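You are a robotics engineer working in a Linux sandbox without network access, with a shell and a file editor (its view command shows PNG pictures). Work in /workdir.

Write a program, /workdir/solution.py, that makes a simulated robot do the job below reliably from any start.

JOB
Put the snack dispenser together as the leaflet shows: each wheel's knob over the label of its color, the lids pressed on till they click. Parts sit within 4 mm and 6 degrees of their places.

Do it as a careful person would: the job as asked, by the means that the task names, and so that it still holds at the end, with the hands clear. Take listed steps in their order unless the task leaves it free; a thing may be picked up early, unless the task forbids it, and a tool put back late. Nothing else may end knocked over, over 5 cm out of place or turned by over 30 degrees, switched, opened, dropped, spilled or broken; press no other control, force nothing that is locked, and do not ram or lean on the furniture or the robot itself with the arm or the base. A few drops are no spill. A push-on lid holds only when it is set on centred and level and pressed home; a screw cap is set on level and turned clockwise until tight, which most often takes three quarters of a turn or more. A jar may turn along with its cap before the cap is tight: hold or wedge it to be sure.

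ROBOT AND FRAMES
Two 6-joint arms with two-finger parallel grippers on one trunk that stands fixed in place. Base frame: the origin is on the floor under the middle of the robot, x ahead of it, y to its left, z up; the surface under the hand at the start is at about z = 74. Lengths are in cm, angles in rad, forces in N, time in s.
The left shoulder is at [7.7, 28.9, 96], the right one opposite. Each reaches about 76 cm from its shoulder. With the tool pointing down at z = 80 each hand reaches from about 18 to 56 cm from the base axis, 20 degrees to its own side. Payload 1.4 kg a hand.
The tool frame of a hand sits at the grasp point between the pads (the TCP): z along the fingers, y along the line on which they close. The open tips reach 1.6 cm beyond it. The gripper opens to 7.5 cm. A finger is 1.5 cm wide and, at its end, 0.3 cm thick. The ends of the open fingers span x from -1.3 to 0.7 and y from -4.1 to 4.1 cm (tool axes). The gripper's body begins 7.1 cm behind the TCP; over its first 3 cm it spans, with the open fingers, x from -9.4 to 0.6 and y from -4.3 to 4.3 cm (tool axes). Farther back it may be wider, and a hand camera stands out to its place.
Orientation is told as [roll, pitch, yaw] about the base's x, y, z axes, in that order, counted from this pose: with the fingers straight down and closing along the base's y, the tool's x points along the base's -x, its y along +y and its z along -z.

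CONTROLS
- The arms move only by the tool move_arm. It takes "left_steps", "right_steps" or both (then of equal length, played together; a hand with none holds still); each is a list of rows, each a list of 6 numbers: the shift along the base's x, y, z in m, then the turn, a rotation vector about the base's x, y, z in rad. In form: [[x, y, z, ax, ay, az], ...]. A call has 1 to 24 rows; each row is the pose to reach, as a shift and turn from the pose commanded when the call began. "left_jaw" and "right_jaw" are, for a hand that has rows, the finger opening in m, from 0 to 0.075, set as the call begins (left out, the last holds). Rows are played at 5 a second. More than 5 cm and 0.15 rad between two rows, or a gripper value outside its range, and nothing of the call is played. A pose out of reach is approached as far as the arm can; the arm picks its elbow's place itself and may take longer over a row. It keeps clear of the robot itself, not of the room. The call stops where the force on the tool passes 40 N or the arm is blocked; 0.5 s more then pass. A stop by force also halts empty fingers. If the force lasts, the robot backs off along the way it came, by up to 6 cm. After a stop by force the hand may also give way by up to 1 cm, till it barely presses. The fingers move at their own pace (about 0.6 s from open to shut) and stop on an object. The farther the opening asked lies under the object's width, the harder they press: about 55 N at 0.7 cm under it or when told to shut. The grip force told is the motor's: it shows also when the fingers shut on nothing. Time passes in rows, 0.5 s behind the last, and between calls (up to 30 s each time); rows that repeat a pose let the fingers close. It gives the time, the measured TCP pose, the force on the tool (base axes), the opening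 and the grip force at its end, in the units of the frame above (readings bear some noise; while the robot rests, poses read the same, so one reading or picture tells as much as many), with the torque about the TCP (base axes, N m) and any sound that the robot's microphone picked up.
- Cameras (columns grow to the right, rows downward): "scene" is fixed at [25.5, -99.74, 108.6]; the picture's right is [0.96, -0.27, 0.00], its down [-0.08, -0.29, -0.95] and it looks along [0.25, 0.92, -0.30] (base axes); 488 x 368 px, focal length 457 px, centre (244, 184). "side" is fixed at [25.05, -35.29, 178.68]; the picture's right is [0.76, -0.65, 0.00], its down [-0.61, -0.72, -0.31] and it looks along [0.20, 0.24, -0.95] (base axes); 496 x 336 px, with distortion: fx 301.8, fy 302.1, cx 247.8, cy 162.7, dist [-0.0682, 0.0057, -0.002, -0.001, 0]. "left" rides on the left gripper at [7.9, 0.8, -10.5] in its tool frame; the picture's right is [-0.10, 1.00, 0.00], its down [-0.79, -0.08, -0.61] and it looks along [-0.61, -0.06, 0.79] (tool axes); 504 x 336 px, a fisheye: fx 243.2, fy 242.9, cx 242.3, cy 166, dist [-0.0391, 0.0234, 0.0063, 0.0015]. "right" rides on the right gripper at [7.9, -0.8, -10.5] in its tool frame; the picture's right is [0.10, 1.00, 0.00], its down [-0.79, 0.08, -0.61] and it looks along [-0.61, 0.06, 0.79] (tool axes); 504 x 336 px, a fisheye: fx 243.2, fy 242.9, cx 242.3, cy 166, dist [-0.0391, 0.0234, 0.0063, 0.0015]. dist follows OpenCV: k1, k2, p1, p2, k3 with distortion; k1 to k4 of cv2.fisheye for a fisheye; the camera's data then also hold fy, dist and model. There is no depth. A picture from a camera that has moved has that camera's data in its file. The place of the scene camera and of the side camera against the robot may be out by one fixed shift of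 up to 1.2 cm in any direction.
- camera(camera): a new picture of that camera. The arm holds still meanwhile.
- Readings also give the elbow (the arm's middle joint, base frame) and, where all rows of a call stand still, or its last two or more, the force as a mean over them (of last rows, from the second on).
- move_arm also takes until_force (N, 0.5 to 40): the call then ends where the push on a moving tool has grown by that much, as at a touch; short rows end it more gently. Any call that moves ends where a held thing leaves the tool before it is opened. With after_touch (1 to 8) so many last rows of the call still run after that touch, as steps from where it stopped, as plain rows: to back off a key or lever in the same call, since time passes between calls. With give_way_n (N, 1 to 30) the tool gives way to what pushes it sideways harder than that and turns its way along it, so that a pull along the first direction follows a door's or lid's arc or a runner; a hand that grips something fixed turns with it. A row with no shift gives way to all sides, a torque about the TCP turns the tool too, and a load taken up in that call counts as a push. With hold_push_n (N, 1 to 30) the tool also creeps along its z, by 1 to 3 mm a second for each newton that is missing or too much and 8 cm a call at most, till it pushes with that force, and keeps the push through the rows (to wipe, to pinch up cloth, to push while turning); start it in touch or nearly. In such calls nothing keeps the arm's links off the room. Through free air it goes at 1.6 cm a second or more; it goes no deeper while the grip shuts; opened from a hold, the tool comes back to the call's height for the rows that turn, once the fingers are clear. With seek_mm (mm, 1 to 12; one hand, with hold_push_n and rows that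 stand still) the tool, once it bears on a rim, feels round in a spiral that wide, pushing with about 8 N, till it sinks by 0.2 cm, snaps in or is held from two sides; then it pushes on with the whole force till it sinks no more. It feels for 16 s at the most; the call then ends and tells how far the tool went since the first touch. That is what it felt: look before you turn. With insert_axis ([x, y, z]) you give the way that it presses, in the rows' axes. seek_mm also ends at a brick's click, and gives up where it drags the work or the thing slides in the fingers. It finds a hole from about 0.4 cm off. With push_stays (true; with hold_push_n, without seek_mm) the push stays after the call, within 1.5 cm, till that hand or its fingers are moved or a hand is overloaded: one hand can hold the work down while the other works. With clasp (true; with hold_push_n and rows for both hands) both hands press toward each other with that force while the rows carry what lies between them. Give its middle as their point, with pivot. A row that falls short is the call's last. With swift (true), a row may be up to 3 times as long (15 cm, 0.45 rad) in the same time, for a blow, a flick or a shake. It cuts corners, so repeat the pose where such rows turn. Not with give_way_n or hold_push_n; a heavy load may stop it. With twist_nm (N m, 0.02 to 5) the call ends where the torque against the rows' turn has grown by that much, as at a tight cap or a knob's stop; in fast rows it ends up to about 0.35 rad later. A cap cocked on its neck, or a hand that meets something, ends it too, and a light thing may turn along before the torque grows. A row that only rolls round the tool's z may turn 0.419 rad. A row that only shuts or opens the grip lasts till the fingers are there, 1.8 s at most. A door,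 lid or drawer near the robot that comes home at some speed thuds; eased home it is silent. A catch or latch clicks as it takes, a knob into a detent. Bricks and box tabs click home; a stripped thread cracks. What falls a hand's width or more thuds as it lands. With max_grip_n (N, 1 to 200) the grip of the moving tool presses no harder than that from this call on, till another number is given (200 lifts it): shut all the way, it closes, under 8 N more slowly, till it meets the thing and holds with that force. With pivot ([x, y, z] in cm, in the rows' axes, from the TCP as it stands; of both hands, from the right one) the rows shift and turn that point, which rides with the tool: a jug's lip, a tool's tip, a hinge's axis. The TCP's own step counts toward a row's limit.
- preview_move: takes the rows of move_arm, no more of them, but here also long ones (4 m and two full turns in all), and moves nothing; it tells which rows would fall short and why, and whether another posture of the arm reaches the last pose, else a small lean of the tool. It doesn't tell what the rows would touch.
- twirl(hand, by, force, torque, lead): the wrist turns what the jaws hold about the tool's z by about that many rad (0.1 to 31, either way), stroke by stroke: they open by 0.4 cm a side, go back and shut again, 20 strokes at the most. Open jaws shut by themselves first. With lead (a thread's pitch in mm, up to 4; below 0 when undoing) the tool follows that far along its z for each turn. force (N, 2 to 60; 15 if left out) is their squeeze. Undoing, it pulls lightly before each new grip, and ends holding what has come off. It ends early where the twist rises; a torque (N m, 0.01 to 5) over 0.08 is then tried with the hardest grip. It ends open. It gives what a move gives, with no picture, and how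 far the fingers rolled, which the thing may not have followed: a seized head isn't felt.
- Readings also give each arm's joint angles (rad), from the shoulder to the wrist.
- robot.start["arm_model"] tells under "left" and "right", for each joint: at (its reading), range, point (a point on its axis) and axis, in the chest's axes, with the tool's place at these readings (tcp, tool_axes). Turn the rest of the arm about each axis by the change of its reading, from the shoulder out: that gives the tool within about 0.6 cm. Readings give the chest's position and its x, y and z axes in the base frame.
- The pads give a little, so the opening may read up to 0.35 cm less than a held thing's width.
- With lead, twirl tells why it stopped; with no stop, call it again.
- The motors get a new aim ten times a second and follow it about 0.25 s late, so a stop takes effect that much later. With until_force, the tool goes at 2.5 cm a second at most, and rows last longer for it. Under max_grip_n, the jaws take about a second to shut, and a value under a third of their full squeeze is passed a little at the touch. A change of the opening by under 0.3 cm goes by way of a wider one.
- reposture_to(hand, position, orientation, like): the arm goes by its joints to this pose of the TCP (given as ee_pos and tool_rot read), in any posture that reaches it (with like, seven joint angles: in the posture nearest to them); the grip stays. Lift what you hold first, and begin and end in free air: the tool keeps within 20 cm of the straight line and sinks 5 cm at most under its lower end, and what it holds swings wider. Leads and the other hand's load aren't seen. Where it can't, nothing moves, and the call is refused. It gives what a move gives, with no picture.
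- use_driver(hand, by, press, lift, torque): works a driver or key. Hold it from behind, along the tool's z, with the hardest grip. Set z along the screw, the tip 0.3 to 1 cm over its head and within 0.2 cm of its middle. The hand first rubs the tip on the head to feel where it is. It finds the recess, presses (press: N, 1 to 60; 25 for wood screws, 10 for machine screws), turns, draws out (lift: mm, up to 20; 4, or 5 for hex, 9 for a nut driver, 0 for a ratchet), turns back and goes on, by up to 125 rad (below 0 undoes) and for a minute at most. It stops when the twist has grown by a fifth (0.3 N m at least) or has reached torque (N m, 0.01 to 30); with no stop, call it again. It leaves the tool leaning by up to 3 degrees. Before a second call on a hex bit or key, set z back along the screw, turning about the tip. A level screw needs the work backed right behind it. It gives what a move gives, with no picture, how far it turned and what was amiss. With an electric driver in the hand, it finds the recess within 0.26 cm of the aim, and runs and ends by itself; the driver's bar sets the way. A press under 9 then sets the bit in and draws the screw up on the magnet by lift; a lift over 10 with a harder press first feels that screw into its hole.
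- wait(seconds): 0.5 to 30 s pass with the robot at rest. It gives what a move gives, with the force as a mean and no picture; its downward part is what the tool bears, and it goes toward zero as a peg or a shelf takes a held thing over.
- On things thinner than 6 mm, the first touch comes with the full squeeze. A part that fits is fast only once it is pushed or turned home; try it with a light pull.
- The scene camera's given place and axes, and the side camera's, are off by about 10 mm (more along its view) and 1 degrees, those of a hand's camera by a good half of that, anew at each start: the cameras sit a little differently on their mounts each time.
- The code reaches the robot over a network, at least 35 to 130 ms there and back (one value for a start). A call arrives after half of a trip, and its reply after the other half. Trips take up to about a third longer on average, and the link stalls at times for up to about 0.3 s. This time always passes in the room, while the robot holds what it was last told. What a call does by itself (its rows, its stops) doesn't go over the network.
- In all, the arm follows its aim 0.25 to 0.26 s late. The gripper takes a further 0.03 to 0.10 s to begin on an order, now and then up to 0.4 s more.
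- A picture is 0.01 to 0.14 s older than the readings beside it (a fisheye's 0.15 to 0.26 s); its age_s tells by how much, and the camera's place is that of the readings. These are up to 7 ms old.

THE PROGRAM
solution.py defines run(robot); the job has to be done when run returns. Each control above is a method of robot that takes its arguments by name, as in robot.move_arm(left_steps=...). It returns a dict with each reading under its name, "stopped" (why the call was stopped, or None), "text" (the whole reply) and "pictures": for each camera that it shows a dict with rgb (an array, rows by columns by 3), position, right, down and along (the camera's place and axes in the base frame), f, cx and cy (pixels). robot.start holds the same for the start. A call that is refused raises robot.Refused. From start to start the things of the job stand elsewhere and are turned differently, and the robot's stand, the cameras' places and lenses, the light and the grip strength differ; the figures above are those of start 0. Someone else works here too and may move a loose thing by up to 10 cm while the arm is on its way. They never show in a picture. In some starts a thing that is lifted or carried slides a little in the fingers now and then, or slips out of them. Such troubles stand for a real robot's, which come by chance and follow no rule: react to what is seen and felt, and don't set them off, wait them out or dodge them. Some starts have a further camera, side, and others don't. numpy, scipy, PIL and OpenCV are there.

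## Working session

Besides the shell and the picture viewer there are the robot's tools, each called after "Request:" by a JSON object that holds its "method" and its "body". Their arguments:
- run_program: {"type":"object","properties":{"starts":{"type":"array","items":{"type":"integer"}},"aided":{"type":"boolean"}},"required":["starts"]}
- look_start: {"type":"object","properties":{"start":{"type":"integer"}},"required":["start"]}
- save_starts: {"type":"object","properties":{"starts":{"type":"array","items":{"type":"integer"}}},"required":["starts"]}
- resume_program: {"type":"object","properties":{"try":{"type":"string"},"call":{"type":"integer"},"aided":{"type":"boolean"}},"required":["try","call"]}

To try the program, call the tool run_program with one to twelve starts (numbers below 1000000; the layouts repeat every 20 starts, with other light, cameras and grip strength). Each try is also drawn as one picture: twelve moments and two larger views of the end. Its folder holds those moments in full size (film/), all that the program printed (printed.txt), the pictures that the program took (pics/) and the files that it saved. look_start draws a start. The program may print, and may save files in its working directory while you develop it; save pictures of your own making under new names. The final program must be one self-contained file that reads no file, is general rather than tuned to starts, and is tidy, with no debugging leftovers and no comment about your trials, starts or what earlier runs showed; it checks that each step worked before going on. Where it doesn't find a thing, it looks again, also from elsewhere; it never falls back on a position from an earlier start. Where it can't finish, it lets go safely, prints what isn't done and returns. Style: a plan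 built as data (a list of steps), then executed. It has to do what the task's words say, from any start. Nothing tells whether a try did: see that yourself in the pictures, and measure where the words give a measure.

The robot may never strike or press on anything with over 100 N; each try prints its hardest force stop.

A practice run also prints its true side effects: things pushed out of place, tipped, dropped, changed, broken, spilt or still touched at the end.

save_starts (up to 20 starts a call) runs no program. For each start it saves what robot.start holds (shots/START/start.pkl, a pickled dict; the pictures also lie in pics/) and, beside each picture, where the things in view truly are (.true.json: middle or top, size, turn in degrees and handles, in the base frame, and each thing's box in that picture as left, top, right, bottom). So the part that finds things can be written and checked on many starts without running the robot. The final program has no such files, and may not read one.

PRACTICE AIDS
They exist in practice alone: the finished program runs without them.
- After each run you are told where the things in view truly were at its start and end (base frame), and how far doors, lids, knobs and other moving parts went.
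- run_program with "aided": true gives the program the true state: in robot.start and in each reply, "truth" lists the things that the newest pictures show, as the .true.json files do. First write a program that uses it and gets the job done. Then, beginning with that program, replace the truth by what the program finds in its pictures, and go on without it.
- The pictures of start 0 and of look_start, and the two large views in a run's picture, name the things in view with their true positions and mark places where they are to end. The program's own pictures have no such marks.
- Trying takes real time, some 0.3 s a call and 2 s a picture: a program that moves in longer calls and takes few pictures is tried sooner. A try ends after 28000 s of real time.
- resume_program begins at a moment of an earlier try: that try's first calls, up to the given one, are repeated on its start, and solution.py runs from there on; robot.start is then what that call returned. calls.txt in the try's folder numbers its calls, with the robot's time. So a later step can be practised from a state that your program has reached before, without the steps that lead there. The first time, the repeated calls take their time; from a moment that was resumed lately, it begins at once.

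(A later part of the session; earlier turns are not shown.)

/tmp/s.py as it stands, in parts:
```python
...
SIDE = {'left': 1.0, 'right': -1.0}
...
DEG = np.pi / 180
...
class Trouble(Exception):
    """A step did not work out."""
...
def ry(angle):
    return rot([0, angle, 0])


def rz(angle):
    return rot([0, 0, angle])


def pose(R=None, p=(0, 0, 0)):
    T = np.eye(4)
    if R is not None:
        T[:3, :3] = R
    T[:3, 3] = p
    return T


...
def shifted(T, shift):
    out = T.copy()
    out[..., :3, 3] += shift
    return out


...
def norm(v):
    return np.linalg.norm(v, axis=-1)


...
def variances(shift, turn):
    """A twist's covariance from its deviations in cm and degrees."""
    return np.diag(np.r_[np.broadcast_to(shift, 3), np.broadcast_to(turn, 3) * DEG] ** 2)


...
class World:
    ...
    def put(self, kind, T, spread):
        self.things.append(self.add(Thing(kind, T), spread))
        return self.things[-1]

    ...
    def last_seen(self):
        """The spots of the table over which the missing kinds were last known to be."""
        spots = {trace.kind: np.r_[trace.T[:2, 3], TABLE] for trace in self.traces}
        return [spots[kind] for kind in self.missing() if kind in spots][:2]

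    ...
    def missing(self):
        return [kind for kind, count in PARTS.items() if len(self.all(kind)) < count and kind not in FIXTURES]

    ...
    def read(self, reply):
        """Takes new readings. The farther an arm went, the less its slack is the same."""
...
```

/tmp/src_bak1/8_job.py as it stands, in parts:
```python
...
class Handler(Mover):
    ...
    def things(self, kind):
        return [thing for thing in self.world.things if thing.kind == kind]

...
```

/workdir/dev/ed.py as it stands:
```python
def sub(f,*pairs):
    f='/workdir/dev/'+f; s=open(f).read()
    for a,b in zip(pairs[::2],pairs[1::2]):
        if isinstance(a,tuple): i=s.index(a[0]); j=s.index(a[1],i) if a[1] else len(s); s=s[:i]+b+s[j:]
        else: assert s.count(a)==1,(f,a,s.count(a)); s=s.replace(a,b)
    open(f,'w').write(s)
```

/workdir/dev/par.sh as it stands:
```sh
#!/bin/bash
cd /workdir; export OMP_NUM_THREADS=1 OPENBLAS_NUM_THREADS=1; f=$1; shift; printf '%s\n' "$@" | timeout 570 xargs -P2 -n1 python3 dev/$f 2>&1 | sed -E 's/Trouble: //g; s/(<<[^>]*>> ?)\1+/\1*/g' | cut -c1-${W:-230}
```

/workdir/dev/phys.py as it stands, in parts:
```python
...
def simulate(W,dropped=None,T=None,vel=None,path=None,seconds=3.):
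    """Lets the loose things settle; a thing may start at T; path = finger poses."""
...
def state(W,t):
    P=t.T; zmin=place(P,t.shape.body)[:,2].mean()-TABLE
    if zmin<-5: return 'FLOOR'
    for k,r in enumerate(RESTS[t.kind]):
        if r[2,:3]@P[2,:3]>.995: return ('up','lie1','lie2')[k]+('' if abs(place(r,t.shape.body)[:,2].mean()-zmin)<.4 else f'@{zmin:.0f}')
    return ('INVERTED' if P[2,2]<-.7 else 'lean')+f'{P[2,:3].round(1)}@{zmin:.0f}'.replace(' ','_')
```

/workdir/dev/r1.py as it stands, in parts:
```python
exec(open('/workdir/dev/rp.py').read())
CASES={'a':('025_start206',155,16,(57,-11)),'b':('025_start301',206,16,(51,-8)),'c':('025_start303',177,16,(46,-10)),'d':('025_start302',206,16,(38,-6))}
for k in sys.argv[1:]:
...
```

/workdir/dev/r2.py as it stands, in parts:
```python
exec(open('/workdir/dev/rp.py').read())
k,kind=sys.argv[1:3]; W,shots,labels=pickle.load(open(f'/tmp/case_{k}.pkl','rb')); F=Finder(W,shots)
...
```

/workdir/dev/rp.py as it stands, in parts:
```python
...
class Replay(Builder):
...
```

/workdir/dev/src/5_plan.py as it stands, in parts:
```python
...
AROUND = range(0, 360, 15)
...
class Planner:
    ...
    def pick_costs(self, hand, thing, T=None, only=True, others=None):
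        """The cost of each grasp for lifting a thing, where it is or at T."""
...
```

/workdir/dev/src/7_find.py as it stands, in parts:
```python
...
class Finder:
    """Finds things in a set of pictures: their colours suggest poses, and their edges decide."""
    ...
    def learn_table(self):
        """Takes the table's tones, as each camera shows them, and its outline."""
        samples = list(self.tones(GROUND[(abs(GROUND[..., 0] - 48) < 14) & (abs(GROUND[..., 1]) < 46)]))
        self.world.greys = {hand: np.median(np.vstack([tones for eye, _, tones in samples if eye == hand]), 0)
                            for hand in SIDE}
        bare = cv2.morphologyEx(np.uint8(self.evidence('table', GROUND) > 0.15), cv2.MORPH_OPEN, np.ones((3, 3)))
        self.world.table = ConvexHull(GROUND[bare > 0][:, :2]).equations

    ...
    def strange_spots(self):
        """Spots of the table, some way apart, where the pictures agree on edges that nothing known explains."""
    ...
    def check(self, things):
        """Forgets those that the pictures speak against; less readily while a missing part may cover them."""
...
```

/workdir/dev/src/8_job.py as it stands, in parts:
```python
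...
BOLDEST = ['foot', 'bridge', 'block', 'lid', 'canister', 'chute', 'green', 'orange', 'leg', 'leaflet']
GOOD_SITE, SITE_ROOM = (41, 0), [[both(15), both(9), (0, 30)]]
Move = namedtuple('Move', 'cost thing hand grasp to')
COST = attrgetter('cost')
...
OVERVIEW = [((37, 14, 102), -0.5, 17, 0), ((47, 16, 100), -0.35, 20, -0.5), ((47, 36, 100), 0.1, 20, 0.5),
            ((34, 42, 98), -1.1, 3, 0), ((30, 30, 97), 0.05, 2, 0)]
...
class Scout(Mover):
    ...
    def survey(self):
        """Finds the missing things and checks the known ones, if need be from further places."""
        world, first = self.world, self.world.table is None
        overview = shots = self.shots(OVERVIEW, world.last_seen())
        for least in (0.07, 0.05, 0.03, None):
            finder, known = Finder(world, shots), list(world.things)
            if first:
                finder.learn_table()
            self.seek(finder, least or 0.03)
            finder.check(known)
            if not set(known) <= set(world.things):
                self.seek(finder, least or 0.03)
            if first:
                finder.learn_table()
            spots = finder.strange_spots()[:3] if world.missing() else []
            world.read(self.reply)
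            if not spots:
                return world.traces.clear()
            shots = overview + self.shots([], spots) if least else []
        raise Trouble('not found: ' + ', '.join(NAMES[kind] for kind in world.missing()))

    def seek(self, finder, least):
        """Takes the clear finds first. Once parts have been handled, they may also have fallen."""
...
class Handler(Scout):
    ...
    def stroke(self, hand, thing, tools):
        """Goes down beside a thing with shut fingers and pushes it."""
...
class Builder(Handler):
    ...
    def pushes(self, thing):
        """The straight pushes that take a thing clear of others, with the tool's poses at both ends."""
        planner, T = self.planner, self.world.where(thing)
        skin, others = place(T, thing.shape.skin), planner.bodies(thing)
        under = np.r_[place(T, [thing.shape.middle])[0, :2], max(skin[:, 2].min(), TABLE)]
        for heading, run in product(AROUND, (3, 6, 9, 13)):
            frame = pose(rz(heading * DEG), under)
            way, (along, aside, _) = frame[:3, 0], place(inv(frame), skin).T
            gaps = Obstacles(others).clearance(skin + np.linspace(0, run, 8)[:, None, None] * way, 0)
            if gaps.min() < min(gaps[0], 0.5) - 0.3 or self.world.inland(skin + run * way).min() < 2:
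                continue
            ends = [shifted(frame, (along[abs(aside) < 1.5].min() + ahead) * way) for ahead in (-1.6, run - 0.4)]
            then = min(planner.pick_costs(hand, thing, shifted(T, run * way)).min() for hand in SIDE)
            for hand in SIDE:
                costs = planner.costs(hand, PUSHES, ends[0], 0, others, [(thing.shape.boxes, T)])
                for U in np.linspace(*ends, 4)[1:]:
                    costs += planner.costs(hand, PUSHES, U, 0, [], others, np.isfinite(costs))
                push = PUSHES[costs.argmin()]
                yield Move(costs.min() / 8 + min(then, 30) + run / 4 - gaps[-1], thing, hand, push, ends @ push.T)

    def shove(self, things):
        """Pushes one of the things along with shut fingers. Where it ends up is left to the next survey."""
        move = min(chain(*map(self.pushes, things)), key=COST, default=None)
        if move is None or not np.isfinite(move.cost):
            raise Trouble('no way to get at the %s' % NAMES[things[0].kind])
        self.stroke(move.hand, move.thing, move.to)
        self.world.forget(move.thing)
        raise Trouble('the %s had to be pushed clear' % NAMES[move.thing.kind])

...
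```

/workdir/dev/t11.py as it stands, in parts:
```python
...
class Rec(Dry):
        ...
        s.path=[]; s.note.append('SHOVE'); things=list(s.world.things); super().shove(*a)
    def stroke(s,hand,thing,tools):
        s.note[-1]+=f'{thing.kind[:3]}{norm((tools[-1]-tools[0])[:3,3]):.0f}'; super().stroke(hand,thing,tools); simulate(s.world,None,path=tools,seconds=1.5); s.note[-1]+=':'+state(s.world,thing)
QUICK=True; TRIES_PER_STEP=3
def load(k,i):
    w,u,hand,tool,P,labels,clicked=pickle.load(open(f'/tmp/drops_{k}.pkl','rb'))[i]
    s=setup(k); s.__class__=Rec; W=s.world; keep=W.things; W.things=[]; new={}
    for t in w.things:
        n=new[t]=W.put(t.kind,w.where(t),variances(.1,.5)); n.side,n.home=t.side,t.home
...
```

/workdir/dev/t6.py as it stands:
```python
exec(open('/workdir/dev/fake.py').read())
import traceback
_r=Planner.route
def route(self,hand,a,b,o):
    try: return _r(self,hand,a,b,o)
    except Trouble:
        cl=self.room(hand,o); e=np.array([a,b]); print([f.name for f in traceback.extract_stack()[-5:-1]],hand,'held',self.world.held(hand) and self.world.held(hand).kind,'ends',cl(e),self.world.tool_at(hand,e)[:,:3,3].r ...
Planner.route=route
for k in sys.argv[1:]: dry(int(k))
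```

```bash
cd /workdir/dev; python3 - <<'E'
from ed import sub
sub('src/8_job.py',("        overview = shots = self.shots","        raise Trouble('not found"),
'''        overview, spots = self.shots(OVERVIEW, world.last_seen()), []
        for least in (0.07, 0.05, 0.03, 0.03):
            finder, known = Finder(world, overview + (spots and self.shots([], spots))), list(world.things)
            if first:
                finder.learn_table()
            self.seek(finder, least)
            finder.check(known)
            if not set(known) <= set(world.things):
                self.seek(finder, least)
            if first:
                finder.learn_table()
            spots = finder.strange_spots()[:3] if world.missing() else []
            world.read(self.reply)
            if not spots:
                return world.traces.clear()
''')
sub('t11.py',("    def shove(","QUICK=True"),'''    def stroke(s,hand,thing,tools):
        T=thing.T; s.note.append(f'PUSH{thing.kind[:3]}{hand[0]}{norm((tools[-1]-tools[0])[:3,3]):.0f}'); super().stroke(hand,thing,tools); thing.T=T
        simulate(s.world,None,path=tools,seconds=1.5); s.note[-1]+=':'+state(s.world,thing)+f'({thing.T[0,3]:.0f},{thing.T[1,3]:.0f})'; s.pushed=thing
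    def survey(s):
        if s.world.traces: s.world.things.append(s.pushed); s.world.traces.clear()
        super().survey()
''',"TRIES_PER_STEP=3","TRIES_PER_STEP=5")
E
./par.sh t11.py 0:35 16:34 10:39 6:40 18:43
cat > r3.py <<'E'
exec(open('/workdir/dev/rp.py').read())
W,shots,labels=pickle.load(open('/tmp/case_c.pkl','rb')); W.traces=[]
t=W.put('leg',pose(rz(np.arctan2(-.19,-.98)),(46.3,-13.3,74))@pose(ry(90*DEG),(0,0,.98)),variances(.1,1)); s=Replay('025_start303'); s.world=s.planner.world=W; s.labels=labels
print([np.sort(s.planner.pick_costs(h,t))[:3] for h in SIDE]); t0=time.time()
for m in sorted(s.pushes(t),key=COST)[:5]: print(m.cost,m.hand,m.to[:,:3,3].ravel(),m.to[0,:3,2])
print(time.time()-t0)
E
python3 r3.py
```

```text
16 UNDONE 9s sim132 #34 canister lie2 (53,0) canL40 PUSHcanl4:lie2(53,-3) <<the canister had to be pushed clear>> PUSHcanl4:lie2(54,-6) <<the canister had to be pushed clear>> PUSHcanl4:lie2(55,-9) <<the canister had to be pushed 
0 OK 10s #35 orange lean[0._1._0.]@4 (48,6) PUSHoral4:lean[-0.1__1.___0.2]@4(50,5) <<the orange wheel had to be pushed clear>> canL20>T oraL34p>T
10 UNDONE 4s sim56 #39 canister lie1 (55,9) canL40 <<no way to get at the canister>> *<<no way to get at the canister>>
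6 UNDONE 9s sim122 #40 canister lie2 (56,5) canL69p>T canR60 PUSHcanl4:lie2(59,4) <<the canister had to be pushed clear>> PUSHcanl4:lie2(61,1) <<the canister had to be pushed clear>> PUSHcanl4:lie2(62,-3) <<the canister had to be 
18 OK 10s #43 canister lie2 (51,20) PUSHcanl14:lie2(58,31) <<the canister had to be pushed clear>> canL40x>TL canL35p
[array([3.85, 6.12, 6.35]), array([1.6 , 1.61, 3.75])]
0.9039423434314267 right [ 47.32 -12.77  76.4   43.26 -13.86  76.4 ] [ 0.33  0.09 -0.94]
1.4644572285267596 right [ 47.32 -12.77  76.4   40.37 -14.63  76.4 ] [ 0.33  0.09 -0.94]
1.9614829673057173 left [ 47.56 -13.49  76.18  43.36 -13.49  76.18] [ 0.32 -0.56 -0.77]
1.9649506694662457 right [ 47.56 -13.49  76.18  43.36 -13.49  76.18] [ 0.32 -0.56 -0.77]
4.321139305549886 right [ 34.28 -14.42  76.5   38.48 -14.42  76.5 ] [ 0.  0. -1.]
0.6632475852966309
```

```bash
cd /workdir/dev; python3 - <<'E'
from ed import sub
sub('src/8_job.py',"product(AROUND, (3, 6, 9, 13))","product(AROUND, (3, 6, 10, 15, 21))",
"""            then = min(planner.pick_costs(hand, thing, shifted(T, run * way)).min() for hand in SIDE)
""","""            then = min(*[planner.pick_costs(hand, thing, shifted(T, run * way)).min() for hand in SIDE],
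                       30 + norm(abs(under + run * way)[:2] - OPEN_SPOT))
""","min(then, 30) + run / 4","then + run / 4",
"GOOD_SITE, SITE_ROOM = (41, 0), ","GOOD_SITE, OPEN_SPOT, SITE_ROOM = (41, 0), (45, 30), ",
"np.linspace(*ends, 4)[1:]","np.linspace(*ends, 3 + run // 4)[1:]",
"np.linspace(0, run, 8)","np.linspace(0, run, 2 + run)")
E
W=330 ./par.sh t11.py 16:34 10:39 6:40 18:43 | sed 's/<<[^>]*>>//g'
```

```text
10 UNDONE 5s sim56 #39 canister lie1 (55,9) canL40  *
6 OK 64s #40 canister lie2 (56,5) canL69p>T canR60 PUSHcanl4:lie2(59,7)  PUSHcanl11:lie2(64,17)  canL40x>TL canR40x>TL >TL canR40x>TL >TL canL40x>TL canR40x>TL canR21p
16 OK 72s #34 canister lie2 (53,0) canL40 PUSHcanl11:lie2(56,-10)  PUSHcanl4:lie2(57,-14)  canR40x>TL canR40x>TL canR40x>TL canR40x>TL canR40x>TL canR40x>TL canR40x>TL canR40x>TL  canR40x>TL canR40x>TL canR4
18 OK 10s #43 canister lie2 (51,20) PUSHcanl11:lie2(52,31)  canL40x>TL canL35p
```

```bash
cd /workdir/dev; ls -la . src; wc -l src/*.py; cat mk.sh; cat all.sh; ls /workdir
```

```text
.:
total 252
drwxr-xr-x 3 agent agent  4096 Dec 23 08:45 .
drwxr-xr-x 8 agent agent  4096 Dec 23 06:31 ..
-rw-r--r-- 1 agent agent  1247 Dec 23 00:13 P.pkl
-rwxr-xr-x 1 agent agent   276 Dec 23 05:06 all.sh
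-rw-r--r-- 1 agent agent  2130 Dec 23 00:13 am.py
-rw-r--r-- 1 agent agent  1617 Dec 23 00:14 am2.py
-rw-r--r-- 1 agent agent  3866 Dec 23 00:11 ba.py
-rw-r--r-- 1 agent agent  4400 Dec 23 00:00 base0.py
-rw-r--r-- 1 agent agent  1542 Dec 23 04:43 c1.py
-rw-r--r-- 1 agent agent 24238 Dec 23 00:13 cams.pkl
-rw-r--r-- 1 agent agent   784 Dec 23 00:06 crop.py
-rw-r--r-- 1 agent agent  1664 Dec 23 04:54 d1.py
-rw-r--r-- 1 agent agent  1049 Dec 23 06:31 drop.py
-rw-r--r-- 1 agent agent   304 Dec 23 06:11 ed.py
-rw-r--r-- 1 agent agent   781 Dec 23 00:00 ex1.py
-rw-r--r-- 1 agent agent  1237 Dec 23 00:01 ex2.py
-rw-r--r-- 1 agent agent  1025 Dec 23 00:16 ex3.py
-rw-r--r-- 1 agent agent  1098 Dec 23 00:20 ex4.py
-rw-r--r-- 1 agent agent  3297 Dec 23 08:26 fake.py
-rw-r--r-- 1 agent agent  2863 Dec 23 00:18 fing.py
-rwxr-xr-x 1 agent agent   229 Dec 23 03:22 lg.sh
-rw-r--r-- 1 agent agent   161 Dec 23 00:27 lib.py
-rw-r--r-- 1 agent agent  1904 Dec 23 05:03 lint.py
-rw-r--r-- 1 agent agent  6651 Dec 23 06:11 log.py
-rwxr-xr-x 1 agent agent    85 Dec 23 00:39 mk.sh
-rwxr-xr-x 1 agent agent   226 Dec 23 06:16 par.sh
-rw-r--r-- 1 agent agent  4076 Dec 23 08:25 phys.py
-rw-r--r-- 1 agent agent   372 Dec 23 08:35 pick.py
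-rw-r--r-- 1 agent agent   734 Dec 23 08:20 r1.py
-rw-r--r-- 1 agent agent   909 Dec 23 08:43 r2.py
-rw-r--r-- 1 agent agent   484 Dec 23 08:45 r3.py
-rw-r--r-- 1 agent agent  1246 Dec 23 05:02 res.py
-rw-r--r-- 1 agent agent  2364 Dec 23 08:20 rp.py
-rw-r--r-- 1 agent agent   585 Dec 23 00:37 sh.py
drwxr-xr-x 2 agent agent  4096 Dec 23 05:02 src
-rw-r--r-- 1 agent agent   598 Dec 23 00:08 t1.py
-rw-r--r-- 1 agent agent  1051 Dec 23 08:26 t10.py
-rw-r--r-- 1 agent agent  1713 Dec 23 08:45 t11.py
-rw-r--r-- 1 agent agent   752 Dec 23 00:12 t2.py
-rw-r--r-- 1 agent agent  1264 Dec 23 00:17 t3.py
-rw-r--r-- 1 agent agent  1062 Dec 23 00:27 t4.py
-rw-r--r-- 1 agent agent  1321 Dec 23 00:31 t5.py
-rw-r--r-- 1 agent agent   480 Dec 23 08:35 t6.py
-rw-r--r-- 1 agent agent   498 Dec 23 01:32 t7.py
-rw-r--r-- 1 agent agent  1201 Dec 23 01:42 t8.py
-rw-r--r-- 1 agent agent  1763 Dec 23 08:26 t9.py
-rw-r--r-- 1 agent agent  1378 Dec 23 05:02 tools.py
-rwxr-xr-x 1 agent agent   398 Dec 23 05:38 tr.sh
-rw-r--r-- 1 agent agent 12063 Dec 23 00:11 vis0.py
-rw-r--r-- 1 agent agent  3998 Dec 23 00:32 x1.py
-rw-r--r-- 1 agent agent   792 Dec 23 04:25 x2.py
-rw-r--r-- 1 agent agent   996 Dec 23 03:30 x3.py
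-rw-r--r-- 1 agent agent   494 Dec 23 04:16 x4.py
-rw-r--r-- 1 agent agent  2411 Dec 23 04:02 x5.py

src:
total 140
drwxr-xr-x 2 agent agent  4096 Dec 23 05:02 .
drwxr-xr-x 3 agent agent  4096 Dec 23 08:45 ..
-rw-r--r-- 1 agent agent  5273 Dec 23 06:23 1_geom.py
-rw-r--r-- 1 agent agent 12115 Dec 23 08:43 2_shapes.py
-rw-r--r-- 1 agent agent 10647 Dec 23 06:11 3_vision.py
-rw-r--r-- 1 agent agent  9837 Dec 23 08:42 4_world.py
-rw-r--r-- 1 agent agent 22524 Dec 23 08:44 5_plan.py
-rw-r--r-- 1 agent agent  5587 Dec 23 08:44 6_move.py
-rw-r--r-- 1 agent agent 12482 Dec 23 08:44 7_find.py
-rw-r--r-- 1 agent agent 33081 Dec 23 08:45 8_job.py
-rw-r--r-- 1 agent agent  1793 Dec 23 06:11 9_main.py
   168 src/1_geom.py
   289 src/2_shapes.py
   196 src/3_vision.py
   245 src/4_world.py
   410 src/5_plan.py
   116 src/6_move.py
   233 src/7_find.py
   634 src/8_job.py
    46 src/9_main.py
  2337 total
#!/bin/bash
cd /workdir/dev; cat src/[1-9]*.py tools.py log.py "$@" > ../solution.py
#!/bin/bash
cd /workdir; export OMP_NUM_THREADS=1 OPENBLAS_NUM_THREADS=1; (timeout 560 python3 dev/t6.py 0 1 2 3 4 5 6 7 8 9 > /tmp/f0.txt 2>&1 &  timeout 560 python3 dev/t6.py 10 11 12 13 14 15 16 17 18 19 > /tmp/f1.txt 2>&1; wait); cat /tmp/f0.txt /tmp/f1.txt | cut -c1-330
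dev
km.py
lay.py
pics
runs
shots
solution.py
start0
v
```

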